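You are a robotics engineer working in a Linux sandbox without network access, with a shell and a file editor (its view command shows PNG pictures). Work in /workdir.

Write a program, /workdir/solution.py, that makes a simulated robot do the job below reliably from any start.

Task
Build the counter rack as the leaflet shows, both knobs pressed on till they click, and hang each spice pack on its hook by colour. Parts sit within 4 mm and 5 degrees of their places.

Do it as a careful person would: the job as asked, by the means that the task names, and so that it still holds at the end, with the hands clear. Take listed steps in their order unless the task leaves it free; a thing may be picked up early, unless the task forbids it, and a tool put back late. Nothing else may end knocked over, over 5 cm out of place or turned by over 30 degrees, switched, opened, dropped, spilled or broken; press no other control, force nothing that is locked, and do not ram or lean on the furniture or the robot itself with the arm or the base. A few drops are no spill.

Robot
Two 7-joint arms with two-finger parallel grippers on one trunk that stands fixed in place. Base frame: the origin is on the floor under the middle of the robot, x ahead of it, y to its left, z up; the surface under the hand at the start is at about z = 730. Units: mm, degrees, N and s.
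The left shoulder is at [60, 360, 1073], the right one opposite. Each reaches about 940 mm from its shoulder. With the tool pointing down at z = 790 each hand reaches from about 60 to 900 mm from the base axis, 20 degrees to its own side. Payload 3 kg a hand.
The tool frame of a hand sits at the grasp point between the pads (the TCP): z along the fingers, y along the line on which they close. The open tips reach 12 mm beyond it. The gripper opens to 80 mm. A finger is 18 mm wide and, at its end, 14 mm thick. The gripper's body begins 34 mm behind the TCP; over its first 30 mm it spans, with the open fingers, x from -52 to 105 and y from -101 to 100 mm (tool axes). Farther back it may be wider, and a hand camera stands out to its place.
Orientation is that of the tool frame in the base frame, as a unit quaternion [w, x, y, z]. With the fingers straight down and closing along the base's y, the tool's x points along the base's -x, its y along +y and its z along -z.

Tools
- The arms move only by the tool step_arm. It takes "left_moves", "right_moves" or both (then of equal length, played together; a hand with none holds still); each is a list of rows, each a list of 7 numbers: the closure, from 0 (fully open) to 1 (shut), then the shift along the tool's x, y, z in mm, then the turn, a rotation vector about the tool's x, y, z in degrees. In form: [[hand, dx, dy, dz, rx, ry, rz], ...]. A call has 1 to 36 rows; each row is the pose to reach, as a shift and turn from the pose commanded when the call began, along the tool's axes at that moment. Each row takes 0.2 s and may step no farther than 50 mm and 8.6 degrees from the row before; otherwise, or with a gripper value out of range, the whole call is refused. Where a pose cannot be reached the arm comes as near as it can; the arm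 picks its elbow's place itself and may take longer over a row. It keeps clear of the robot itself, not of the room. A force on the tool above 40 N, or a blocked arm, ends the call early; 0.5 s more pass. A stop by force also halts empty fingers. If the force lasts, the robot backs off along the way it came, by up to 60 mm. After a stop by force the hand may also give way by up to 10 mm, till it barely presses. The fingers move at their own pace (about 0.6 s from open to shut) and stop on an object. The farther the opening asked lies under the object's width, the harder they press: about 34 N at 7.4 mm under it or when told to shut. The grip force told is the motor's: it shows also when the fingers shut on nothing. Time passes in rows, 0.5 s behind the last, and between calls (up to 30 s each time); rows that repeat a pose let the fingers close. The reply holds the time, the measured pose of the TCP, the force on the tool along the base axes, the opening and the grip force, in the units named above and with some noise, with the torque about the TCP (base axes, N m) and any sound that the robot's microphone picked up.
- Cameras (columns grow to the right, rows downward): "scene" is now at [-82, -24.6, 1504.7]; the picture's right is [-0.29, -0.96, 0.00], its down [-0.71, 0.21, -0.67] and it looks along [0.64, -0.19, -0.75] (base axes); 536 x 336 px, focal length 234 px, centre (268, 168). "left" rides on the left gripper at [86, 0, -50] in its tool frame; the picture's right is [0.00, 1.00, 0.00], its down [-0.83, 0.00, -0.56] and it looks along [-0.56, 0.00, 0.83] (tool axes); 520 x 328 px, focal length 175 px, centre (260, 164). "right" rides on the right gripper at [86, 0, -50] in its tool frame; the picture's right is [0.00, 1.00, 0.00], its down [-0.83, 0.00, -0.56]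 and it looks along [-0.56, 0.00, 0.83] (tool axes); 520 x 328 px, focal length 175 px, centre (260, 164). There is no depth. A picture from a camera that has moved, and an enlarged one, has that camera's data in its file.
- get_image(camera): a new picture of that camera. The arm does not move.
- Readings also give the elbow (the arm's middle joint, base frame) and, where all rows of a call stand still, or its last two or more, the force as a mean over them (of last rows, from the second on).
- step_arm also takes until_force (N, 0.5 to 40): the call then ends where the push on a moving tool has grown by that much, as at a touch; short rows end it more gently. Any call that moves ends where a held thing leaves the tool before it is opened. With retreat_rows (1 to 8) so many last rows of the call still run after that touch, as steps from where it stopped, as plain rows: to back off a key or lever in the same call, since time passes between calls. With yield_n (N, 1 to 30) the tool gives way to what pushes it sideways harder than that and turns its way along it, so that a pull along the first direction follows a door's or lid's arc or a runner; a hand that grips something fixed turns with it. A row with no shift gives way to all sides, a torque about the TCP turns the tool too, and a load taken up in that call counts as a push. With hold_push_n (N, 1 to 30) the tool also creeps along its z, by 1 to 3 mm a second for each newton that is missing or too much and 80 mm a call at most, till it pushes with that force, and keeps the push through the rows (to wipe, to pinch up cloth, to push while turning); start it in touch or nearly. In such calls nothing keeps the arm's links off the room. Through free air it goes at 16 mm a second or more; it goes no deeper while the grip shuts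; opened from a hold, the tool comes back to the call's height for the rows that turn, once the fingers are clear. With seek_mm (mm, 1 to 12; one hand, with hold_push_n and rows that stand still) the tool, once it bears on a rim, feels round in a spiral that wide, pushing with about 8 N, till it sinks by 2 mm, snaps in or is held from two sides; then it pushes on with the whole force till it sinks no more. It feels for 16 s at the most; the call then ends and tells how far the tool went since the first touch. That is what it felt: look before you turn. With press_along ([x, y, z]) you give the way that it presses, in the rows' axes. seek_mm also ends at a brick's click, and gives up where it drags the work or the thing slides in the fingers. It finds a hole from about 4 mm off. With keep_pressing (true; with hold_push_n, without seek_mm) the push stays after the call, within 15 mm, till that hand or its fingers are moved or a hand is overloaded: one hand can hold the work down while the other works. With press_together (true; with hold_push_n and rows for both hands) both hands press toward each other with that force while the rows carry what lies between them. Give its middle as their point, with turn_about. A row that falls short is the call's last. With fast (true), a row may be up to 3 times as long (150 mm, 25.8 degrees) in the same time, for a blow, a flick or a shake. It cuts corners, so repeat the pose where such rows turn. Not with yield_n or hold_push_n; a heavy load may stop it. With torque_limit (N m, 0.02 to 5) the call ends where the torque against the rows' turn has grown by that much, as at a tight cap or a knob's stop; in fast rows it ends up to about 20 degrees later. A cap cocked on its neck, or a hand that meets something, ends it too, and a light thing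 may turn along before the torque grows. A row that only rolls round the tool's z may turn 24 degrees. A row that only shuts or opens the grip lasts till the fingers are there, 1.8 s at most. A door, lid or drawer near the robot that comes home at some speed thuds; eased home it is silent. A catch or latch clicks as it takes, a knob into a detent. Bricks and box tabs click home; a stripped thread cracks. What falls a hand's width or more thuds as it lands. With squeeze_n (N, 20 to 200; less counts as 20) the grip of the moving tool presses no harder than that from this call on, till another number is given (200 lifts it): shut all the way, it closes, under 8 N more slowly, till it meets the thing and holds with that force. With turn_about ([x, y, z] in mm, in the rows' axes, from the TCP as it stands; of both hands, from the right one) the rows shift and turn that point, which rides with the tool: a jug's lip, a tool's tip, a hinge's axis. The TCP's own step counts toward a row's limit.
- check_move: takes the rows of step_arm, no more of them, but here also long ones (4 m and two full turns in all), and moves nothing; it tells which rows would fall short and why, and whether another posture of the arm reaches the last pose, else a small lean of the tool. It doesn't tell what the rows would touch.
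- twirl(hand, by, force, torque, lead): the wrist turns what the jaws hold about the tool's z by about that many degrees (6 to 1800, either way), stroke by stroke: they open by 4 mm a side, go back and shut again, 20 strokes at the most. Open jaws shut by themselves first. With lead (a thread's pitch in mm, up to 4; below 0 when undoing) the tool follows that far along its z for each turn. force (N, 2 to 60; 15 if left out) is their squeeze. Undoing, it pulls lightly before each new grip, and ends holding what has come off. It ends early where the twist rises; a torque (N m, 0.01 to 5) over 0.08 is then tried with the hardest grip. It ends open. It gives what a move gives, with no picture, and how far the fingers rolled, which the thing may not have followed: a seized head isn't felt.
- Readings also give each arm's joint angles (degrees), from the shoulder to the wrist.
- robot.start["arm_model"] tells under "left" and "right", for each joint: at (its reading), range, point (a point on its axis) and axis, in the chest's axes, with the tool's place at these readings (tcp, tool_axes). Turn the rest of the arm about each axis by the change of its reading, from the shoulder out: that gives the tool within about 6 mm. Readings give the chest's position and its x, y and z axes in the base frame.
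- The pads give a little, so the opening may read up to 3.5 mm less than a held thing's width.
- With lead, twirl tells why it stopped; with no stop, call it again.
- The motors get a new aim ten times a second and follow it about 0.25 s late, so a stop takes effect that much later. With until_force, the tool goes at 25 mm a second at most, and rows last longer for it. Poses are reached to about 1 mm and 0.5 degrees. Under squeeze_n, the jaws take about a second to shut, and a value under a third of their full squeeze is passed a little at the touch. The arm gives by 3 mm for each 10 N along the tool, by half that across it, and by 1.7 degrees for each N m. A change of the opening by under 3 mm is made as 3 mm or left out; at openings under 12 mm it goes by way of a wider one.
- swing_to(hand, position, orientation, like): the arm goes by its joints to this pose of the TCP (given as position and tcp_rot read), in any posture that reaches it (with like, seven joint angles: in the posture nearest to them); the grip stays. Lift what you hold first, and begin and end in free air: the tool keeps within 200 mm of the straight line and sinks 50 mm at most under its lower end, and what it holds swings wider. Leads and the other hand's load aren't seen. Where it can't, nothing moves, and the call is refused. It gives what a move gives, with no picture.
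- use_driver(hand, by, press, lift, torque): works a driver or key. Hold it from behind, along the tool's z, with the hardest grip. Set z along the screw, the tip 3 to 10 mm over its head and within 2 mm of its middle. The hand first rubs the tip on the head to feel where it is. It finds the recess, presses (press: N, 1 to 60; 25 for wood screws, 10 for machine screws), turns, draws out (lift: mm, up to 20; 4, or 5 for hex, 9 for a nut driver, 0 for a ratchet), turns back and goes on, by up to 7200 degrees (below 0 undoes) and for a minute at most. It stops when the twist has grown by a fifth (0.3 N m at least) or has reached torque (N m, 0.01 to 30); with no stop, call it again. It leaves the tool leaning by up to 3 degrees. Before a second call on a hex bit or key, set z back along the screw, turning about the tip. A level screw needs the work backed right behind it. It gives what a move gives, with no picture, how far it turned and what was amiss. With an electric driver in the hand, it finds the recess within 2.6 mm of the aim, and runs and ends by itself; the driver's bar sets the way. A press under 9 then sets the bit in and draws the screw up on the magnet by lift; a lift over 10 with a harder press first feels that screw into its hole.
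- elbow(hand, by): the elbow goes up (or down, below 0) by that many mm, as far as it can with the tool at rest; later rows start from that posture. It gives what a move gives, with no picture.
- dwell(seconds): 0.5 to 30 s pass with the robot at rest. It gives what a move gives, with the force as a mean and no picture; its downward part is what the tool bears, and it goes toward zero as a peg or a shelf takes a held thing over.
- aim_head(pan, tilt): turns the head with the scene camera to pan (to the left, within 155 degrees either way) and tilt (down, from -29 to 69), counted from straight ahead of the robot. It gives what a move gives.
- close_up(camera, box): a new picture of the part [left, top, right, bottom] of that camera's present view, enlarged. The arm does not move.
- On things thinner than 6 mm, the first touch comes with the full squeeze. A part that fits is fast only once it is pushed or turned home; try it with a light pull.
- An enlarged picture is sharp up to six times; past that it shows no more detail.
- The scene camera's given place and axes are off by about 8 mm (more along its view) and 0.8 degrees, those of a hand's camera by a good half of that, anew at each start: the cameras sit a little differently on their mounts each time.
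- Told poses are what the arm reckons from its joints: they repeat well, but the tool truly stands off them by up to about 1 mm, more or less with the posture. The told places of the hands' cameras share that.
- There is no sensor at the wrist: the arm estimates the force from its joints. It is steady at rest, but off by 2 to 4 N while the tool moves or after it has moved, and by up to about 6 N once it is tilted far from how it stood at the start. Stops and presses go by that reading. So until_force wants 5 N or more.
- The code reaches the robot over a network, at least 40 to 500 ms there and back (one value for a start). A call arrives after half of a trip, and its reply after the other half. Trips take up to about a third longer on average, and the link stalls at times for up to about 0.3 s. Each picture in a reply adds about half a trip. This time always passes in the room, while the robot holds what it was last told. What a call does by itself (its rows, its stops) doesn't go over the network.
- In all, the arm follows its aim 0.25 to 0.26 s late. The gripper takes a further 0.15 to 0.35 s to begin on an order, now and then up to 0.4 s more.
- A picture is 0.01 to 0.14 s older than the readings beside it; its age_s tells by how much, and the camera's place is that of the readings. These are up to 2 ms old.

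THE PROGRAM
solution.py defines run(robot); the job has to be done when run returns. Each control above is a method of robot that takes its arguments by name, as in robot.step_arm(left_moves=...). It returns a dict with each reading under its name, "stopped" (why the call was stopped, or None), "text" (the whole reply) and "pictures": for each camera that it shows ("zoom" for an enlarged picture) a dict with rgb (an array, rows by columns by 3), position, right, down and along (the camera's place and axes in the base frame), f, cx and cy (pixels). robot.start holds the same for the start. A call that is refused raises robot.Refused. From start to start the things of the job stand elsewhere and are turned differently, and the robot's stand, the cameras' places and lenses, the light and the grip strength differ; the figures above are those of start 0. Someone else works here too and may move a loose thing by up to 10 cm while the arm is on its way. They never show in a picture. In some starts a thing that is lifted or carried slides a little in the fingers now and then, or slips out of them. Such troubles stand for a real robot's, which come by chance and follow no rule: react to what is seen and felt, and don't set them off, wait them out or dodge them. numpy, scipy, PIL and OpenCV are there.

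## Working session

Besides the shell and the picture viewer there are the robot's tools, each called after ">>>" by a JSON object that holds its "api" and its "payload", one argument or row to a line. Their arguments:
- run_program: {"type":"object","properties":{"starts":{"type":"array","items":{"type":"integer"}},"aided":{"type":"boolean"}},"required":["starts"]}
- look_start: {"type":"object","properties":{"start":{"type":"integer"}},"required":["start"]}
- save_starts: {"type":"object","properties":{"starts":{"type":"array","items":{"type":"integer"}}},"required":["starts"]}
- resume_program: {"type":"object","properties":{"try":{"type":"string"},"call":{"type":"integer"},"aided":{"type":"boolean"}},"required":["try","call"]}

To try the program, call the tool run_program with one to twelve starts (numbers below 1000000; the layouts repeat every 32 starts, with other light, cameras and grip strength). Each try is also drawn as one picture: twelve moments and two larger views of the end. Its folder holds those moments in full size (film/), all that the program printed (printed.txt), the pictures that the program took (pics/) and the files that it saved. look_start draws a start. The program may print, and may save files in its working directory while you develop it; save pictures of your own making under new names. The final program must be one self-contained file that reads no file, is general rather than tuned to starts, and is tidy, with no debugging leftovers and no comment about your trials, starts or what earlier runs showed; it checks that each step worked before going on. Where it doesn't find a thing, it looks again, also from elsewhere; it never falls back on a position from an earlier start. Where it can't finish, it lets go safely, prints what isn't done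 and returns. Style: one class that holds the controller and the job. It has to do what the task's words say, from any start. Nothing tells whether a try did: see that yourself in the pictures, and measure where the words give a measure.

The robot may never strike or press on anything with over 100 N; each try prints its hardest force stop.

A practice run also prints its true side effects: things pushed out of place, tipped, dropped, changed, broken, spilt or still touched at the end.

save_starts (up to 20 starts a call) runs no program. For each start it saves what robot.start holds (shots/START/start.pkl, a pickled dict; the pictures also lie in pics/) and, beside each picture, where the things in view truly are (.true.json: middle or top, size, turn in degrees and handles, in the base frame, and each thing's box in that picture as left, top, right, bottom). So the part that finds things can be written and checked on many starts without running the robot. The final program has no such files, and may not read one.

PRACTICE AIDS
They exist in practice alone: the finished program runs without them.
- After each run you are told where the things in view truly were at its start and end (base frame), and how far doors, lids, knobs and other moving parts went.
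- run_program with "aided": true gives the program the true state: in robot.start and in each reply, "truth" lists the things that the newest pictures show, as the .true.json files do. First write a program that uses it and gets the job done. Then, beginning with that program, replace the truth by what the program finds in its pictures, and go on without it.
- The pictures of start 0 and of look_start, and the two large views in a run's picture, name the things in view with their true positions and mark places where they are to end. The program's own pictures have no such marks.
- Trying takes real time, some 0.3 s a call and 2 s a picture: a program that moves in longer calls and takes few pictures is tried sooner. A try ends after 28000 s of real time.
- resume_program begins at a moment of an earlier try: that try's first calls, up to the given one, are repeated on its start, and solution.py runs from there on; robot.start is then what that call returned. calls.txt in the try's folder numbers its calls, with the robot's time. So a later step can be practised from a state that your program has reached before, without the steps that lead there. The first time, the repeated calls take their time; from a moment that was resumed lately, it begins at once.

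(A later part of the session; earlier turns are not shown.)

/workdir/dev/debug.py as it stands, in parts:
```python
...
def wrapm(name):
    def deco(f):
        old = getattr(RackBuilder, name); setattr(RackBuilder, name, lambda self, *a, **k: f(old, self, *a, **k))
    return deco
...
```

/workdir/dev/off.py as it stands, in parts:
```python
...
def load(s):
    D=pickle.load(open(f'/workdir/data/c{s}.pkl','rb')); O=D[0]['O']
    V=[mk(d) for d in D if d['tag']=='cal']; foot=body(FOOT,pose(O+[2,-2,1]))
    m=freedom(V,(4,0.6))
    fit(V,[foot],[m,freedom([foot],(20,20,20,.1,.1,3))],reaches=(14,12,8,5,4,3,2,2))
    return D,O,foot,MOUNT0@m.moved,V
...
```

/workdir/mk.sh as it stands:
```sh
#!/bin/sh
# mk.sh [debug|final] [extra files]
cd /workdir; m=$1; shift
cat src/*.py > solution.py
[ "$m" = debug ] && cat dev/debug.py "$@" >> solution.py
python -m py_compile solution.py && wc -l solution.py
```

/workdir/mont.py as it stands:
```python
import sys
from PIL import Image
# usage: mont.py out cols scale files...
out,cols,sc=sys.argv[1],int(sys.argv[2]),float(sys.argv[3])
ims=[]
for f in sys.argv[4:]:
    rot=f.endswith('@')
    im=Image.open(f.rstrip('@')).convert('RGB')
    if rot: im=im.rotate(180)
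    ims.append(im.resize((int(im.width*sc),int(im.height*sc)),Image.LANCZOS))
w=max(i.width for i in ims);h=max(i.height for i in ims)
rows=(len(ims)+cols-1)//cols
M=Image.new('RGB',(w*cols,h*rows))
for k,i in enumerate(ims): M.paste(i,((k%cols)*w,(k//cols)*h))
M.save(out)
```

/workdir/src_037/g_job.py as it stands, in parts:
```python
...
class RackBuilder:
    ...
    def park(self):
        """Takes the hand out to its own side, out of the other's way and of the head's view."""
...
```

```bash
cd /workdir; f=$(ls shots/*/pics/*scene*.true.json | head -1); python - <<E
import json
d=json.load(open('$f'))
for t in (d if isinstance(d,list) else d.get('things',d)):
    if any(k in str(t) for k in ('sign','hook')): print(t)
E
grep -h -A3 "press True 10" runs/03[467]_*/log.txt | grep -B3 "offset sign" | grep "press True" | cut -d' ' -f5- | head -50; grep -h -B8 "offset sign" runs/037_start229/log.txt runs/036_start209/log.txt | grep -v "pack\|knob" | cut -c1-200 | head -40
```

```text
{'name': 'hook rail', 'centre': [396.0, -280.0, 765.0], 'size': [312.0, 29.0, 34.0], 'yaw': -90.0, 'tilt': 0, 'foot_top_z': [748.0, 782.0], 'box': [257, 182, 334, 208]}
{'name': 'display hook', 'centre': [531.0, -55.0, 756.0], 'size': [16.0, 62.0, 29.0], 'yaw': -90.0, 'tilt': 0, 'foot_top_z': [742.0, 771.0]}
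{'name': 'display hook', 'centre': [445.0, 26.0, 745.0], 'size': [16.0, 62.0, 29.0], 'yaw': 13.0, 'tilt': 22, 'foot_top_z': [720.0, 770.0], 'box': [210, 201, 225, 208]}
{'name': 'display hook', 'centre': [556.0, 0.0, 753.0], 'size': [16.0, 62.0, 29.0], 'yaw': -36.0, 'tilt': 5, 'foot_top_z': [736.0, 770.0], 'box': [212, 174, 227, 181]}
{'name': 'display hook', 'centre': [506.0, 136.0, 745.0], 'size': [16.0, 62.0, 29.0], 'yaw': -115.0, 'tilt': 22, 'foot_top_z': [720.0, 770.0], 'box': [184, 189, 192, 205]}
{'name': 'card sign', 'centre': [655.0, -280.0, 767.0], 'size': [200.0, 2.0, 55.0], 'yaw': -90.0, 'tilt': 0, 'foot_top_z': [740.0, 795.0], 'box': [256, 140, 298, 157]}
press True 10.0 from [ 2.8 -0.6 24.2] to [ 1.6  0.2 -0.6] [0.1, -1.6, 4.0]
press True 10.0 from [ 2.2 -0.1 24. ] to [ 1.7  0.3 -2.8] [-0.2, -0.1, 7.2]
press True 10.0 from [ 2.3 -0.1 24. ] to [ 0.6  0.4 -1. ] [1.3, 0.9, 9.8]
press True 10.0 from [ 2.3  0.  23.9] to [ 1.5  0.2 -0.8] [2.1, 1.5, 11.2]
press True 10.0 from [ 1.8  0.5 24.3] to [ 1.2 -0.8 -0.6] [0.8, 1.3, 3.1]
press True 10.0 from [ 2.2  0.3 24.1] to [ 1.9  0.1 -1.9] [1.5, 1.3, 2.2]
press True 10.0 from [ 2.5  0.5 24.4] to [ 1.9  0.6 -1.2] [-1.6, -0.5, 9.4]
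press True 10.0 from [ 2.7  0.1 24.2] to [ 0.7 -0.4 -1.6] [1.6, -1.4, 9.8]
press True 10.0 from [ 2.8  0.7 23.6] to [ 0.4  0.3 -1.2] [3.2, 1.1, 9.6]
press True 10.0 from [ 2.1 -0.3 23.2] to [ 0.9  0.2 -0.3] [0.6, -0.8, 6.2]
press True 10.0 from [ 2.6  0.1 23.4] to [ 1.8  0.3 -0.6] [-0.6, 1.1, 3.7]
press True 10.0 from [ 2.5 -0.3 24.1] to [ 1.2 -0.2 -1.1] [3.5, 0.1, 7.4]
press True 10.0 from [ 1.7 -0.4 23.5] to [ 0.7  0.5 -1.7] [0.4, -0.2, 9.1]
press True 10.0 from [ 3.  -0.1 23.5] to [ 1.5 -0.  -1.5] [0.2, 2.0, 2.0]
press True 10.0 from [ 1.8 -0.6 24.5] to [ 1.3  0.8 -1.2] [0.7, 0.3, 10.4]
press True 10.0 from [ 2.1 -0.7 24. ] to [ 1.4  0.4 -1.1] [0.1, 0.0, 2.3]
press True 10.0 from [ 2.2  0.1 23.5] to [ 1.  -0.5 -1.6] [3.0, 0.4, 6.9]
press True 10.0 from [ 3.  -0.6 24.5] to [ 0.7  0.1 -1.3] [0.9, 0.2, 8.0]
press True 10.0 from [ 2.3 -0.3 23.3] to [ 1.3  1.3 -1.5] [-1.4, 1.6, 8.9]
press True 10.0 from [ 2.2  0.6 24.2] to [ 1.8 -0.2 -1.3] [1.9, -1.7, 4.4]
press True 10.0 from [ 3.  -0.3 24.1] to [ 1.   0.5 -1.3] [2.0, 1.0, 9.6]
press True 10.0 from [ 2.9  0.1 23.3] to [ 0.7 -0.1 -1.7] [0.5, -1.0, 9.7]
press True 10.0 from [ 2.3 -0.1 24.1] to [ 1.9 -0.3 -1.4] [0.8, -1.1, 11.6]
press True 10.0 from [ 2.7 -0.5 24.3] to [ 1.3 -0.1 -1.2] [-0.5, 0.1, 6.1]
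press True 10.0 from [ 2.8 -0.2 24.6] to [ 1.5 -0.5 -1.1] [1.4, -0.5, 1.4]
press True 10.0 from [ 2.7  0.2 24. ] to [ 1.3 -0.6 -0.8] [1.6, -0.5, 3.3]
press True 10.0 from [ 2.9 -0.1 23.7] to [ 1.3  0.4 -1.4] [3.5, -0.6, 9.3]
press True 10.0 from [ 2.2  0.2 24. ] to [ 0.9 -0.1 -0.9] [1.0, 1.1, 9.6]
press True 10.0 from [ 2.6  0.2 23.9] to [ 0.5  0.5 -0.9] [0.5, -1.6, 9.4]
press True 10.0 from [ 2.1 -0.4 23.6] to [ 0.7  0.7 -0.9] [1.7, 0.7, 1.1]
press True 10.0 from [ 2.3 -0.6 24.6] to [ 0.8  0.6 -0.8] [-0.3, -1.0, 1.7]
press True 10.0 from [ 2.6  0.8 24.5] to [ 0.8  0.2 -1. ] [1.1, 1.9, 10.2]
press True 10.0 from [ 2.6 -0.3 24. ] to [ 1.6 -0.2 -1.6] [1.5, 1.4, 0.0]
2694 c479 plan seat 79 2.1s right w 2 [ 107.5 -243.    54. ] y90 l[ 0. -0.] 20 38 -> [ 37.7 -85.1 233.6] y90 l[ 0. -0.] 12 7
2706 c482   measure d076 0.75 [] 2 free [-4.2  0.7 -0.1  0.2 -0.8  0.2] base 
2710 c485   grip 1.7 [0.7, 0.1, -0.9] [  -6.   42.   -9.  101.   10.   37. -110.]
2740 c488   measure d077 0.92 [92, 92, 73, 80, 92, 93, 93, 86, 79] 2 hand [0.5 0.3 0.2 0.5 0.4 0.2] base [-3.   0.4  0.1  0.  -0.1 -0.3]
2759 c493   measure d078 0.92 [92, 92, 61, 83, 83, 92, 92, 92, 78] 2 hand [ 0.1  0.1  1.   0.4 -0.1 -0.1] base [-3.3  0.8  0.1  0.1 -0.1 -0.2]
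2775 c496     step_arm  stopped in row 6 (right hand): the force on the tool changed by as muc  [-0.3, -1.0, 1.7] [ 33.  -83.1 234.1] y90 l[0. 0.]
2775 c496   press True 10.0 from [ 2.3 -0.6 24.6] to [ 0.8  0.6 -0.8] [-0.3, -1.0, 1.7]
2789 c500   measure d079 0.84 [78, 84, 82, 83, 83, 76] 2 free [-1.  -0.3 -0.5  0.1 -0.2  0. ] base [-4.1  0.9  0.9  0.1 -0.1 -0.2]
2789 c500   offset sign 0.65 [-1.4  0.2 -2.2  0.  -0.6 -0.2]
--
2839 c516   measure d083 0.72 [] 4 free [-3.5  1.4 -0.4  0.   0.8 -0.1] base [-2.3  1.4 -0.2 -0.6 -0.8 -1.5]
2840 c516   measure d084 0.75 [] 4 free [-2.8 -0.  -1.1 -0.5  0.8 -0.8] base [-2.9  0.5 -0.6  0.2 -2.  -0.2]
2842 c516   measure d085 0.82 [] 4 free [-3.1  0.2  0.5 -0.1  0.5 -0.9] base [-2.9  0.8 -0.5  0.1 -1.3  0.5]
2857 c516   measure d086 0.93 [93, 93, 93, 93, 93, 93] 4 free [-1.9  1.1  1.7 -0.  -4.1  0.1] base [-2.2  0.6  0.9  0.  -0.3 -0. ]
2857 c516   offset sign 0.96 [-1.1  0.7 -1.3 -0.  -4.8 -0. ]
2889 c524   measure d087 0.93 [76, 92, 92, 92, 92, 92] 4 free [-1.8  1.3  1.2  0.1 -2.9  0.2] base [-2.1  1.1  0.4  0.1 -0.1  0.1]
2889 c524   offset sign 0.72 [-1.   0.4 -1.3  0.1 -3.6  0.1]
--
2914 c513 locate d087 sign
2918 c513 plan seat 85 1.5s right w 2 [ 107.5 -243.6   54. ] y90 l[ 0. -0.] 20 43 -> [ 35.9 -84.6 234.6] y90 l[ 0. -0.] 12 7
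2935 c516   measure d088 0.88 [] 2 free [-0.4  0.4 -0.1 -0.1 -0.2 -0.1] base 
2947 c520   grip 1.8 [2.4, 0.1, 1.2] [ -28.   45.   11.   95.  -12.   40. -101.]
2979 c523   measure d089 0.90 [89, 90, 57, 79, 79, 90, 89, 78, 89] 2 hand [ 0.4  0.6  0.4  0.5 -0.1 -0.2] base [-2.9 -0.5 -1.  -0.1 -0.1 -0.2]
3009 c527   measure d090 0.91 [89, 89, 63, 80, 82, 90, 90, 89, 77] 2 hand [-0.   0.  -0.3  0.3 -0.   0.1] base [-3.  -0.2 -0.2  0.  -0.2 -0. ]
3046 c533   press True 10.0 from [ 2.5 -0.3 24.1] to [ 1.2 -0.2 -1.1] [3.5, 0.1, 7.4]
3061 c537   measure d091 0.83 [78, 83, 82, 84, 81, 74] 2 free [-0.7  0.3 -0.6 -0.  -0.7 -0.2] base [-3.7  0.3  0.3  0.1 -0.1 -0.1]
3061 c537   offset sign 0.63 [-1.2 -0.3 -2.2  0.  -0.9 -0.1]
--
3133 c551   measure d095 0.62 [] 4 free [-1.1 -1.7 -1.6 -0.9 -0.3  0.8] base [-1.5 -0.5 -1.  -0.1 -1.8 -1.4]
3134 c551   measure d096 0.62 [] 4 free [-0.9 -1.9 -1.9 -1.3 -1.  -1. ] base [-1.4 -0.9 -1.4  0.5 -3.2  0.2]
3136 c551   measure d097 0.75 [] 4 free [-1.8 -0.2 -1.7 -0.1  0.6 -0.5] base [-1.5 -0.4 -1.6 -0.1 -2.7  0.1]
3157 c551   measure d098 0.89 [64, 89, 89, 89, 90, 66] 4 free [-1.  -0.   1.1 -0.  -3.5  0.2] base [-0.7 -0.5  0.   0.1 -0.1  0.1]
3157 c551   offset sign 0.89 [-1.5  0.1 -1.1  0.  -4.4  0. ]
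```

```bash
cd /workdir && grep "===== sign" runs/037_start229/log.txt; sed -n 100,165p dev/debug.py | cut -c1-260; cat > dev/x_tilt.py <<'E'

def _truth(s, tag):
    r = s.robot.get_image(camera='scene')
    print(tag, '; '.join(f"{t['name'].split()[-1]} {t['centre'][0]:.0f},{t['centre'][2]:.0f} t{t.get('tilt')}" for t in r['truth'] if any(k in t['name'] for k in ('sign', 'rail', 'hook', 'rack post', 'pack', 'post knob'))))
@wrapm('straighten')
def _(old, s):
    s.park(); _truth(s, 'before'); old(s); s.park(); _truth(s, 'after')
E
c=$(grep "===== sign" runs/037_start229/log.txt | tail -1 | sed 's/.* c\([0-9]*\) .*/\1/'); echo "RESUME='/workdir/runs/037_start229/state_$c.pkl'" > dev/x_res.py; cat dev/x_res.py; ./mk.sh debug dev/x_tilt.py dev/x_res.py
```

```text
2659 c473 ===== sign
@wrapm('plan')
def _(old, s, part, seat=None, holds=None):
    t = time.process_time(); p = old(s, part, seat, holds)
    L('plan', 'makeshift' if holds else 'lay' if seat is None else 'seat', f'{p.cost:.0f} {time.process_time()-t:.1f}s', *((p.hand, 'w', p.grip.width, TP(p.take.tool), p.take.opening, f'{p.take.cost:.0f}', '->', TP(p.give.tool), p.give.opening, f'{p.give.cost:
@wrapm('fingers')
def _(old, s, w):
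    old(s, w)
    if w == 0: L('  grip', s.reply[s.hand + '_grip_width'], s.reply[s.hand + '_wrist_force'], np.round(s.reply[s.hand + '_joint angles']))
@wrapm('press')
def _(old, s, kind, home, feel):
    a = s.tool()[:3, 3] - home[:3, 3]; r = old(s, kind, home, feel); L('  press', r, feel, 'from', a, 'to', s.tool()[:3, 3] - home[:3, 3], s.reply[s.hand + '_wrist_force'])
    if not r: _S.events.append('miss ' + NAMES[id(kind)])
    return r
@wrapm('thread')
def _(old, s, way):
    r = old(s, way); L('  thread', r, s.tool()[:3, 3] - way[-1][:3, 3], s.reply[s.hand + '_wrist_force']); return r
@wrapm('lay_down')
def _(old, s, give):
    _S.events.append('laid ' + NAMES[id(s.held.kind)] + ' ' + s.hand[0]); old(s, give)
@wrapm('travel')
def _(old, s, goal, **k):
    a, ja = s.tool(), s.joints()
    try: old(s, goal, **k)
    except RuntimeError: L('    travel failed', TP(a), ja.round(), '->', TP(goal), 'at', TP(s.tool()), s.joints().round()); raise
    j = s.joints(); m = posture(s.arms[s.hand], goal); g = gap(s.tool(), goal)
    if np.abs(j - m).max() > 35 or max(g) > 4: L('    travel', TP(goal), np.round(g, 1), j.round(), m.round(), s.reply['text'][:200].replace('\n', '|') if max(g) > 4 else '')
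    if max(g) > 4: _S.events.append('short')
@wrapm('swing')
def _(old, s, goal, joints):
    j = s.joints(); old(s, goal, joints); L('    swing', j.round(), '->', s.joints().round())
def _step(old, s):
    name = s.open_places()[0].name if old.__name__ == 'fill_place' else old.__name__
    L('=====', name)
    pickle.dump(dict(flags=(s.sign_ready, s.in_doubt), mounts=s.mounts, tints=s.tints, hand=s.hand, opening=s.opening, foot=s.foot.pose, board=s.board.pose, arms=s.arms, lenses={k: {**p, 'rgb': np.asarray(p['rgb']).shape} for k, p in s.robot.start['pictures'].
                     parts=[(p.pose, p.last, p.tries) for p in s.parts], places=[[k for k, p in enumerate(s.parts) if p is pl.part] for pl in s.places]), open(f'state_{_S.calls}.pkl', 'wb'))
    if len(_S.events) > MAXEV: raise KeyError('too many events')
    try: old(s)
    except Exception as e:
        L('TROUBLE', repr(e)); _S.events.append(f'{name}: {e}'[:60].replace('the ', '')); raise
for _n in ('fill_place', 'review', 'draw_out_sign', 'draw_out_knob', 'straighten'): wrapm(_n)(_step)
MAXEV = 40
@wrapm('feel_foot')
def _(old, s):
    h = old(s); L('feel', h); return h
RESUME = None
def run(robot):
    if RESUME:
        st = pickle.load(open(RESUME, 'rb')); r = dict(robot.dwell(seconds=0.5)); _S.calls = 1
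        r['pictures'] = {k: {**p, 'rgb': np.zeros(p['rgb'], np.uint8)} for k, p in st['lenses'].items()}
        robot.start = r; globals()['arm_from'] = lambda start, hand: st['arms'][hand]
    _S.me = s = RackBuilder(robot)
    if RESUME:
        s.mounts, s.tints, s.hand, s.opening, s.foot.pose, s.board.pose = (st[k] for k in ('mounts', 'tints', 'hand', 'opening', 'foot', 'board'))
        s.sign_ready, s.in_doubt = st['flags']
        for p, x in zip(s.parts, st['parts']): p.pose, p.last, p.tries = x
        for pl, k in zip(s.places, st['places']): pl.part = s.parts[k[0]] if k else None
    try: s.build()
    except Exception: print(traceback.format_exc()[-900:])
    print(f'{time.time()-_T0:.0f}s cpu {time.process_time():.0f}', '; '.join(_S.events))
@wrapf('raking')
def _(old, *a):
    p = old(*a); _S.events.append('rake'); L('rake', p.cost, *((p.hand, TP(p.take.tool), TP(p.end), p.take.opening) if p.cost < np.inf else ())); return p
RESUME='/workdir/runs/037_start229/state_473.pkl'
2155 solution.py
```

>>> {"api": "resume_program", "payload": {
  "try": "037_start229",
  "call": 473,
  "aided": true
}}

```text
start 229: the program ran to its end; ended at 1672 s after 351 calls; force stops 0; side effects: none; picture: runs/038_start229/film.png
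truly, at the start (base frame, mm): rack post middle [670.0, -65.0, 833.0], turned -90.0 degrees; rack post middle [670.0, -495.0, 833.0], turned -90.0 degrees; hook rail middle [433.0, -312.0, 764.0], turned 115.0 degrees; display hook middle [623.0, -37.0, 745.0], turned 81.0 degrees; pepper pack middle [510.0, -520.0, 802.0], turned -90.0 degrees; display hook middle [477.0, -15.0, 748.0], turned -68.0 degrees; turmeric pack middle [600.0, -520.0, 802.0], turned -90.0 degrees; display hook middle [607.0, 67.0, 745.0], turned 32.0 degrees; chilli pack middle [510.0, -608.0, 802.0], turned -90.0 degrees; display hook middle [570.0, 143.0, 745.0], turned 80.0 degrees; cinnamon pack middle [600.0, -608.0, 802.0], turned -90.0 degrees; card sign middle [705.0, -280.0, 767.0], turned -90.0 degrees; post knob middle [417.0, -26.0, 750.0], turned 176.0 degrees; post knob middle [435.0, -485.0, 750.0], turned -90.0 degrees; rack foot middle [597.0, -280.0, 763.0], turned -90.0 degrees; counter rack work board middle [555.0, -280.0, 753.0], turned -90.0 degrees
truly, at the end (base frame, mm): rack post middle [631.0, -155.0, 837.0], turned -53.0 degrees; rack post middle [626.0, -435.0, 837.0], turned 34.0 degrees; hook rail middle [628.0, -294.0, 921.0], turned -91.0 degrees; display hook middle [598.0, -326.0, 918.0], turned -91.0 degrees; pepper pack middle [599.0, -198.0, 871.0], turned -91.0 degrees; display hook middle [597.0, -390.0, 918.0], turned -91.0 degrees; turmeric pack middle [599.0, -261.0, 871.0], turned -91.0 degrees; display hook middle [599.0, -262.0, 918.0], turned -91.0 degrees; chilli pack middle [598.0, -326.0, 871.0], turned -91.0 degrees; display hook middle [599.0, -198.0, 918.0], turned -91.0 degrees; cinnamon pack middle [597.0, -389.0, 871.0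], turned -91.0 degrees; card sign middle [635.0, -295.0, 948.0], turned -91.0 degrees; post knob middle [630.0, -155.0, 930.0], turned -97.0 degrees; post knob middle [626.0, -435.0, 930.0], turned -4.0 degrees
truly, parts that move: kitchen scale tare button slides from 0 (shut) to 2 (open) mm: -0 at the start, -0 to -0 on the way, -0 at the end
before post 630,838 t1; post 625,838 t1; rail 627,921 t3; hook 596,918 t8; pack 578,868 t1; hook 595,918 t8; pack 581,869 t1; hook 597,918 t8; pack 581,869 t1; hook 598,918 t8; pack 580,869 t1; sign 634,948 t4; knob 629,930 t1; knob 624,930 t1
after post 630,838 t1; post 625,838 t1; rail 627,921 t2; hook 596,918 t8; pack 578,868 t1; hook 596,918 t8; pack 581,869 t1; hook 597,918 t8; pack 581,869 t1; hook 598,918 t8; pack 580,869 t1; sign 634,948 t4; knob 629,930 t1; knob 624,930 t1
before post 630,838 t1; post 625,838 t1; rail 626,921 t2; hook 596,918 t7; pack 598,871 t1; hook 595,918 t7; pack 597,871 t1; hook 597,918 t7; pack 596,871 t1; hook 598,918 t7; pack 595,871 t1; sign 633,948 t3; knob 629,930 t1; knob 623,930 t1
after post 631,837 t0; post 626,837 t0; rail 628,921 t2; hook 598,918 t6; pack 599,871 t1; hook 597,918 t6; pack 599,871 t1; hook 599,918 t6; pack 598,871 t1; hook 599,918 t6; pack 597,871 t1; sign 635,948 t2; knob 630,930 t0; knob 626,930 t0
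The rack is built and the packs hang on it.
2130s cpu 241 review: green pack does not sit right; review: yellow pack does not sit right; review: red pack does not sit right; review: blue pack does not sit right; review: sign does not sit right; sign: part is no longer where it was seen
```

```bash
cd /workdir; head -60 runs/038_start229/log.txt | cut -c1-220; sed -n 465,480p runs/037_start229/calls.txt | cut -c1-150; head -12 runs/038_start229/calls.txt | cut -c1-150; ls runs/038_start229/film
```

```text
 977 c1 ===== sign
 988 c6     swing [ -28.   46.   32.   62.  -26.   70. -162.] -> [  -9.   42.    1.   63.   -2.   67. -171.]
 992 c7   search sign 0.73 [ 117.4 -157.9  0.9][ -0.3 -17.8  0.2]
 992 c7 locate d001 sign
 994 c7 plan seat 82 2.1s right w 2 [ 100.6 -244.2   51.9] y92 l[ 15. -17.] 20 33 -> [ 37.7 -86.4 233.4] y90 l[15. -0.] 12 14
1004 c10   measure d002 0.75 [] 2 free [ 1.1 -1.4  0.1 -0.4  0.1 -0.2] base 
1010 c15   grip 2.6 [-3.7, 2.3, 1.2] [ -21.   40.    6.  107.   37.   26. -142.]
1026 c18   measure d003 0.92 [84, 92, 91, 86, 86, 93, 94, 93, 63] 2 hand [-1.5 -0.   4.7  0.6 20.7 -0.2] base [-5.1  1.   1.7 -0.2 -0.1 -0.1]
1047 c24   measure d004 0.90 [90, 90, 73, 75, 89, 89, 89, 90, 75] 2 hand [ 0.1  0.2 -0.3 -0.2  0.6  0.2] base [ 1.2 -0.4 -1.9  0.  -0.  -0.1]
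1060 c28   measure d005 0.91 [91, 87, 76, 70, 92, 90, 91, 74, 76] 2 hand [ 0.8 -0.3  1.2 -0.3 -0.   0.2] base [ 0.7  0.2 -1.1  0.1 -0.  -0.2]
1073 c31   measure d006 0.92 [92, 71, 72, 71, 85, 89, 79, 79, 67] 2 hand [-1.7  0.2 -1.5  0.2 -0.  -0.1] base [ 0.8  0.8  1.3 -0.   0.1 -0.4]
1094 c34   press True 10.0 from [ 2.7  0.4 23.4] to [ 1.2 -0.9 -1.6] [0.0, 1.0, 9.0]
1104 c38   measure d007 0.75 [62, 59, 70, 71, 64, 74] 2 free [ 0.3 -0.3 -5.1  0.8 -1.5  0.2] base [-3.1  1.2  0.2  0.3  0.1  0. ]
1104 c38   offset sign 1.61 [ 2.7 -1.7 -5.6  0.8 -1.5  0.2]
1125 c45   measure d008 0.89 [73, 88, 89, 88, 88, 74] 4 free [-4.3  2.8  5.2 -0.7 -2.3 -1. ] base [ 0.5  2.   1.7 -0.2 -0.1 -0.7]
1125 c45   offset sign 0.77 [-2.  -1.  -1.9  0.  -3.8 -0.7]
1132 c47     swing [-24. -27. -29. 143. -14.  62.  12.] -> [-55. -24.  -0. 144.  -0.  60.   0.]
1133 c47 ===== straighten
1138 c48     travel [ -3.9 140.  202.3] y-0 l[  0. -10.] [3.3 0.6] [-14.  14.  38. 127. -20.  35.  38.] [ 23.  11.  -0. 128.  -7.  32.  28.] 
1162 c54 ===== review
1174 c59     swing [ -26.   11.   33.  113.  -12.   50. -148.] -> [   4.   10.    1.  113.   -5.   50. -153.]
1178 c62   measure d009 0.84 [] 4 free [-2.8  0.9  0.2 -0.6  0.  -7.2] base [-3.3  0.6  1.4  0.1 -0.2  0.1]
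1178 c62   offset left knob 0.28 [ 0.7  0.8 -2.  -0.4 -0.1 -0.3]
1179 c62   measure d010 0.94 [] 4 free [-2.8  0.7 -0.5 -0.9 -0.5  3.7] base [-2.6 -0.   0.2  0.2 -0.7  0.3]
1179 c62   offset right knob 0.17 [-0.3  0.2 -1.3  0.8  0.4 -0.1]
1179 c62   measure d011 0.44 [] 4 free [-1.2 -4.7 -3.6 -1.1 -0.9  2.1] base [-4.3  0.6 -0.3 -0.2 -0.  -0.5]
1179 c62   offset green pack inf [ 2.2  0.4 -0.9  0.4 -1.1 -1.3]
1193 c69   measure d012 0.27 [] 4 free [-0.5 -0.9 -3.5  0.7 -1.3 -0.3] base [-5.1  0.4 -1.9 -0.5 -5.7 -0.8]
1193 c69   offset green pack inf [ 2.2  0.4 -0.9  0.4 -1.1 -1.3]
1205 c74   search pepper 0.56 [-17.6 82.2 63.4][-3.3 -0.9 -0.7]
1205 c74 locate d013 pepper
1205 c74 TROUBLE RuntimeError('the green pack does not sit right')
1209 c76     swing [  2.  -1.  13. 123.  -4.  65. -25.] -> [  2.  -1.  13. 123.  -4.  65. -25.]
1209 c76 ===== review
1229 c85   measure d014 0.87 [] 4 free [-2.8  0.2  0.2 -0.7 -1.6  2.9] base [-2.3  0.3  0.8  0.1 -0.3  0.1]
1229 c85   offset left knob 0.17 [ 0.3 -0.  -1.3  1.  -0.9 -0.2]
1229 c85   measure d015 0.95 [] 4 free [-3.   0.7 -0.5 -1.2 -1.7 -0.5] base [-2.8 -0.2  0.1  0.2 -0.5  0.2]
1229 c85   offset right knob 0.15 [-0.3  0.1 -1.1  2.1  0.2 -0.3]
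1230 c85   measure d016 0.81 [] 4 free [-4.3  0.3 -2.3 -0.9 -7.2 -0.1] base [-3.6  0.3  0.8  0.1 -0.3  0.1]
1230 c85   offset hook 1 0.54 [-0.6  0.4 -2.8 -0.8 -8.   0.1]
1230 c85   measure d017 0.35 [] 4 free [-3.8 -3.3 -1.3  0.1 -0.7 -2.5] base [-4.4  1.2 -0.8 -0.7 -3.3 -1.4]
1230 c85   offset yellow pack inf [ 1.3  0.2 -0.8 -0.3 -1.2 -0.4]
1243 c92   measure d018 0.37 [] 4 free [-5.2 -3.   1.4 -1.1 -4.1 -1.9] base [-4.6  1.  -1.4 -0.9 -4.1 -1.2]
1243 c92   offset yellow pack inf [ 1.3  0.2 -0.8 -0.3 -1.2 -0.4]
1253 c97   search turmeric 0.68 [-14.3 18.7 65.9][-0.2 -1.5 -0. ]
1253 c97 locate d019 turmeric
1253 c97 TROUBLE RuntimeError('the yellow pack does not sit right')
1256 c99     swing [ 10.   0.   4. 122.   9.  59.  72.] -> [ 10.   0.   4. 122.   9.  59.  72.]
1256 c99 ===== review
1261 c101     swing [-20. -29. -33. 143. -17.  62.  14.] -> [-55. -24.   0. 143.   0.  61.  -0.]
1274 c108     swing [ -10.   39.   35.   69.  -22.   84. -187.] -> [  11.   34.    2.   70.   -3.   82. -196.]
1278 c109   measure d020 0.91 [] 4 free [-3.1  0.2  0.2 -0.5  1.9 -2.7] base [-3.2 -0.1  0.6  0.1 -0.4  0.1]
1278 c109   offset left knob 0.19 [ 0.4  0.6 -1.4 -2.   0.8  0.2]
1279 c109   measure d021 0.93 [] 4 free [-3.4  0.5 -0.2 -0.7  0.1 -0.8] base [-3.2 -0.5  0.4  0.1 -0.5  0.1]
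1279 c109   offset right knob 0.17 [-0.4  0.1 -1.3  0.2  0.6  0.4]
1279 c109   measure d022 0.70 [] 4 free [-2.   0.6 -2.2  0.6 -1.1 -1.7] base [-3.9  0.1  0.5  0.1 -0.1  0.1]
1279 c109   offset hook 2 0.53 [ 1.8 -0.1 -2.9  1.1 -1.8 -1.4]
1280 c109   measure d023 0.56 [] 4 free [-2.1 -0.2 -2.6 -0.1 -1.  -1.1] base [-4.1  0.   0.6  0.  -0.2  0.1]
1280 c109   offset hook 1 0.63 [ 2.3  0.2 -3.4 -0.1 -1.8 -1. ]
1281 c109   measure d024 0.39 [] 4 free [-3.2  6.4 -3.7 -0.3  1.8 -0.6] base [-4.8 -0.5 -0.5  0.5 -2.1  0.1]
465 887.8 s close_up
466 888.0 s close_up
467 890.7 s step_arm
468 891.6 s step_arm
469 895.2 s step_arm
470 896.4 s step_arm
471 897.4 s step_arm
472 897.6 s close_up
473 897.9 s close_up
474 899.9 s close_up
475 902.0 s step_arm
476 902.1 s close_up
477 904.9 s step_arm
478 906.6 s swing_to
479 906.7 s close_up
480 918.6 s step_arm
1 1.0 s step_arm
2 2.3 s step_arm
3 4.8 s swing_to
4 5.7 s step_arm
5 6.5 s step_arm
6 9.8 s swing_to
7 9.9 s close_up
8 10.2 s close_up
9 11.1 s close_up
10 14.1 s step_arm
11 14.2 s close_up
12 16.9 s step_arm
00_0s.png
01_49s.png
02_113s.png
03_190s.png
04_269s.png
05_444s.png
06_609s.png
07_902s.png
08_1011s.png
09_1251s.png
10_1469s.png
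11_1672s.png
```

View /workdir/runs/038_start229/film.png

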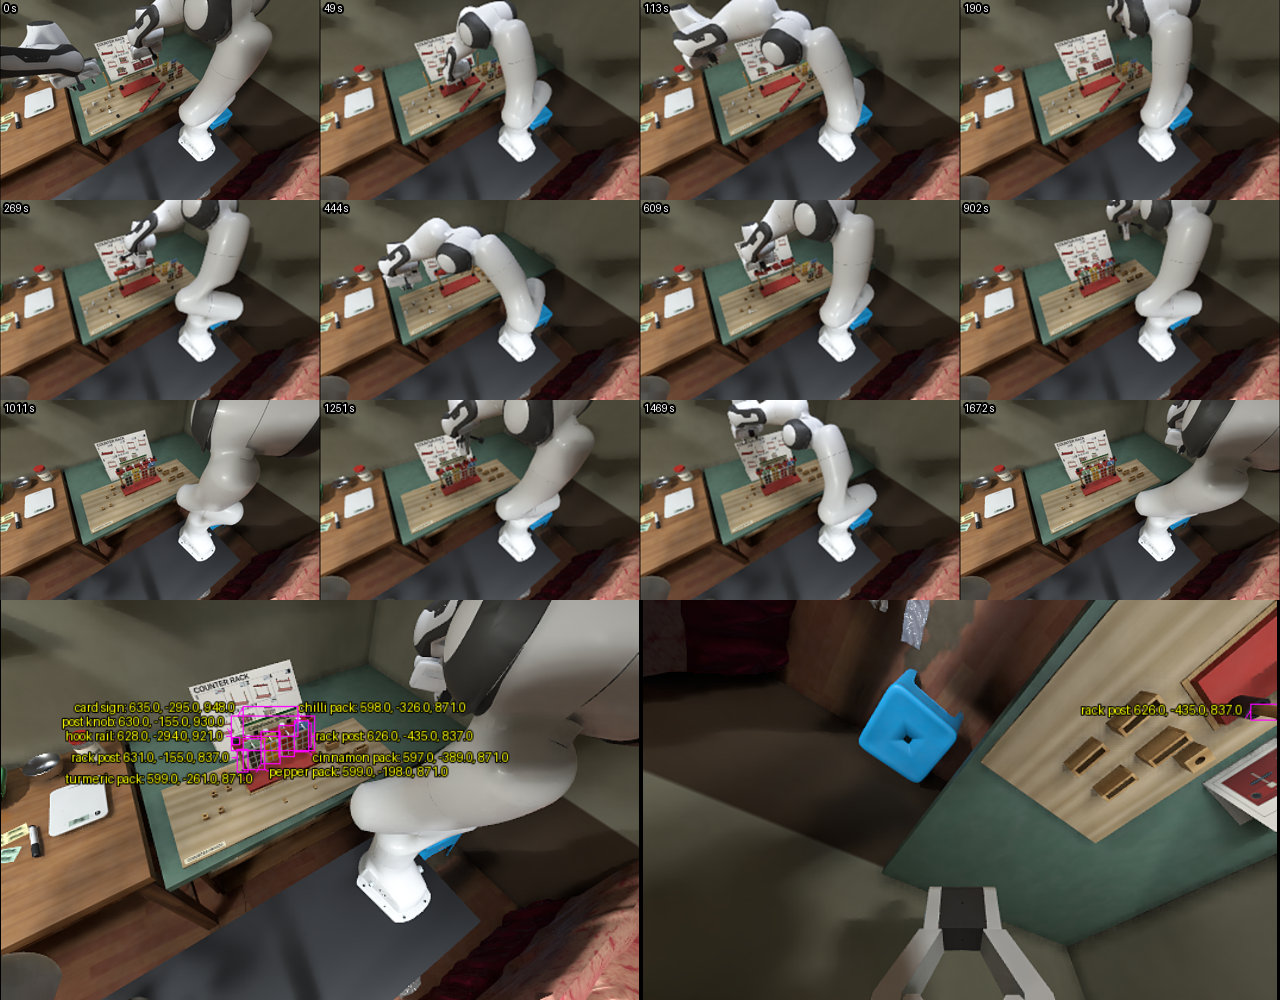

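```bash
cd /workdir && python mont.py /tmp/m.png 2 0.95 runs/038_start229/d00{2,3,4,5,6,7}_measure.jpg; python mont.py /tmp/n.png 1 1 runs/038_start229/d001_locate.jpg; sed -n 474,515p runs/038_start229/calls.txt | tr '\n' ';'; tail -n +100 runs/038_start229/log.txt | grep -v "knob\|hook\|pack\|swing\|4 free" | cut -c1-200
```

```text
474 899.1 s dwell;475 899.8 s close_up;476 901.8 s step_arm;477 901.9 s close_up;478 905.5 s step_arm;479 907.2 s swing_to;480 907.3 s close_up;481 915.4 s step_arm;482 915.5 s close_up;483 915.8 s close_up;484 917.3 s step_arm;485 918.1 s step_arm;486 919.0 s step_arm;487 920.8 s step_arm;488 922.0 s step_arm;489 926.4 s step_arm;490 926.6 s close_up;491 926.8 s close_up;492 931.9 s step_arm;493 932.7 s step_arm;494 933.5 s step_arm;495 934.3 s step_arm;496 934.5 s close_up;497 934.7 s close_up;498 939.6 s step_arm;499 940.4 s step_arm;500 940.6 s close_up;501 940.8 s close_up;502 945.3 s step_arm;503 945.4 s close_up;504 945.7 s close_up;505 952.9 s step_arm;506 957.7 s step_arm;507 959.3 s step_arm;508 961.2 s step_arm;509 962.4 s step_arm;510 962.6 s close_up;511 962.8 s close_up;512 966.0 s close_up;513 969.4 s step_arm;514 969.5 s close_up;515 972.9 s step_arm;1423 c158   offset sign 3.91 [-1.5 15.5 -1.2  0.  -5.5  0.2]
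1455 c165   offset sign 3.82 [-1.4 15.1 -1.4  0.1 -4.7  0.3]
1455 c165 TROUBLE RuntimeError('the sign does not sit right')
1461 c167 ===== review
1508 c183   search pepper 0.67 [-17.6 83.  64.1][-0.3 -1.2 0.1]
1508 c183 locate d049 pepper
1526 c189   measure d050 0.89 [] 1 free [ 2.4  0.2 -3.5  0.1  0.5  0. ] base [-3.2  0.  -3.   0.2  0.9 -0.5]
1557 c203   search turmeric 0.64 [-15.1 18.5 64.6][ 0.3 -1.2 -0.4]
1557 c203 locate d052 turmeric
1581 c209   measure d053 0.88 [] 1 free [ 3.8  1.2 -3.4 -0.3  0.3 -0.2] base [-4.6  0.6  0.3 -0.4 -1.6 -0.1]
1613 c222   search chilli 0.59 [-15.6 -45.1 65.2][-1. -1.2 -0. ]
1613 c222 locate d055 chilli
1640 c228   measure d056 0.82 [] 1 free [ 3.3 -0.7 -3.8  0.2 -0.2  0.5] base [-3.9 -0.2  0.5 -0.2  0.   0.7]
1677 c242   search cinnamon 0.69 [ -17.6 -108.4  65.5][179.3  1.2 -0.2]
1677 c242 locate d058 cinnamon
1704 c249   measure d059 0.76 [] 2 free [ 1.1  0.4 -3.7 -0.2  1.9 -0.3] base [-3.3  0.7 -0.3 -0.1 -1.3  0.3]
1721 c256 ===== sign
1740 c262   search sign 0.54 [102.3 84.5 99.9][177.3 27.4 -79.8]
1740 c262 locate d061 sign
1741 c262 plan seat inf 1.2s
1744 c262 plan lay inf 2.3s
1752 c262 plan makeshift 453 8.2s right w 57.22812883859101 [ 76.5  71.  164. ] y169 l[-12.  30.] 75.228128838591 36 -> [-152.4  425.1   16.3] y90 l[-32.  -0.] 67.228128838591 399
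1769 c265   measure d062 0.26 [] 2 free [-0.3 -5.6 -0.  -1.7 -5.2  0.6] base 
1769 c265   lose sign [102.1 78.8 99.2][178.8 32.6 -78.1]
1769 c265 TROUBLE RuntimeError('the part is no longer where it was seen')
1774 c268 ===== sign
1788 c273   search sign 0.27 [-30.8 -49.1 86.9][ 72.  -9.6 -45. ]
1788 c273 survey d063 [98.5 52.  20. ] missing ['sign']
1844 c289   search sign 0.40 [ 42.  -8. 185.5][174.3  1.  -4.3]
1853 c289   search sign 0.25 [ -9. 158.1 121.9][ -1.6 10.3 102.3]
1895 c295   search sign 0.73 [ 37.7  0.8 179.7][179.4  3.8  0.4]
1895 c295 locate d064 sign
1896 c295 survey d067 [-45. 290.  20.] missing []
1920 c300   search sign 0.74 [ 37.7  0.6 179.8][179.2  4.3 -0. ]
1920 c300 locate d068 sign
1920 c300 plan seat 15 0.2s right w 2 [ 34.1   0.6 228.7] y89 l[-0. -4.] 20 8 -> [ 41.1 -14.7 228.6] y89 l[-0. -0.] 12 7
1931 c303   measure d069 0.93 [] 2 free [ 0.4  0.9  0.1 -0.1 -0.8 -0.1] base 
1937 c306   grip 1.7 [-1.0, 0.7, 0.4] [ 14.  10.  -6. 123.   0.  42. -81.]
1948 c309   measure d070 0.90 [90, 90, 62, 76, 76, 89, 90, 89, 73] 2 hand [ 1.   0.1  0.9  0.8 -0.3  0.1] base [-3.7  0.4  0.2 -0.  -0.1 -0.1]
1966 c313   measure d071 0.89 [88, 89, 63, 68, 87, 87, 87, 88, 71] 2 hand [-1.  -0.1 -0.9 -0.3  0.3 -0. ] base [-3.4  0.7  0.3  0.1 -0.   0. ]
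1992 c316   press True 10.0 from [ 2.  -0.1 24.3] to [ 0.8 -0.3 -1.1] [0.8, 1.5, 9.1]
2005 c320   measure d072 0.88 [68, 88, 88, 89, 89, 69] 2 free [-2.8  0.7  0.2  0.2  0.1 -0. ] base [-4.2  1.1 -0.2  0.1  0.  -0. ]
2005 c320   offset sign 0.89 [ 3.6  0.1 -0.4 -0.1  0.2  0.1]
2035 c328   offset sign 0.57 [ 1.6  0.3 -1.2 -0.   2.9 -0. ]
2049 c330 ===== straighten
2055 c331     travel [  1.9 126.1 202.2] y-1 l[ -0. -10.] [3.2 0.5] [-14.  14.  36. 127. -21.  34.  38.] [ 22.  11.  -0. 128.  -7.  32.  28.] 
2083 c337 ===== review
2112 c345   offset sign 0.51 [ 0.8  0.2 -1.2 -0.   2.6  0.1]
```

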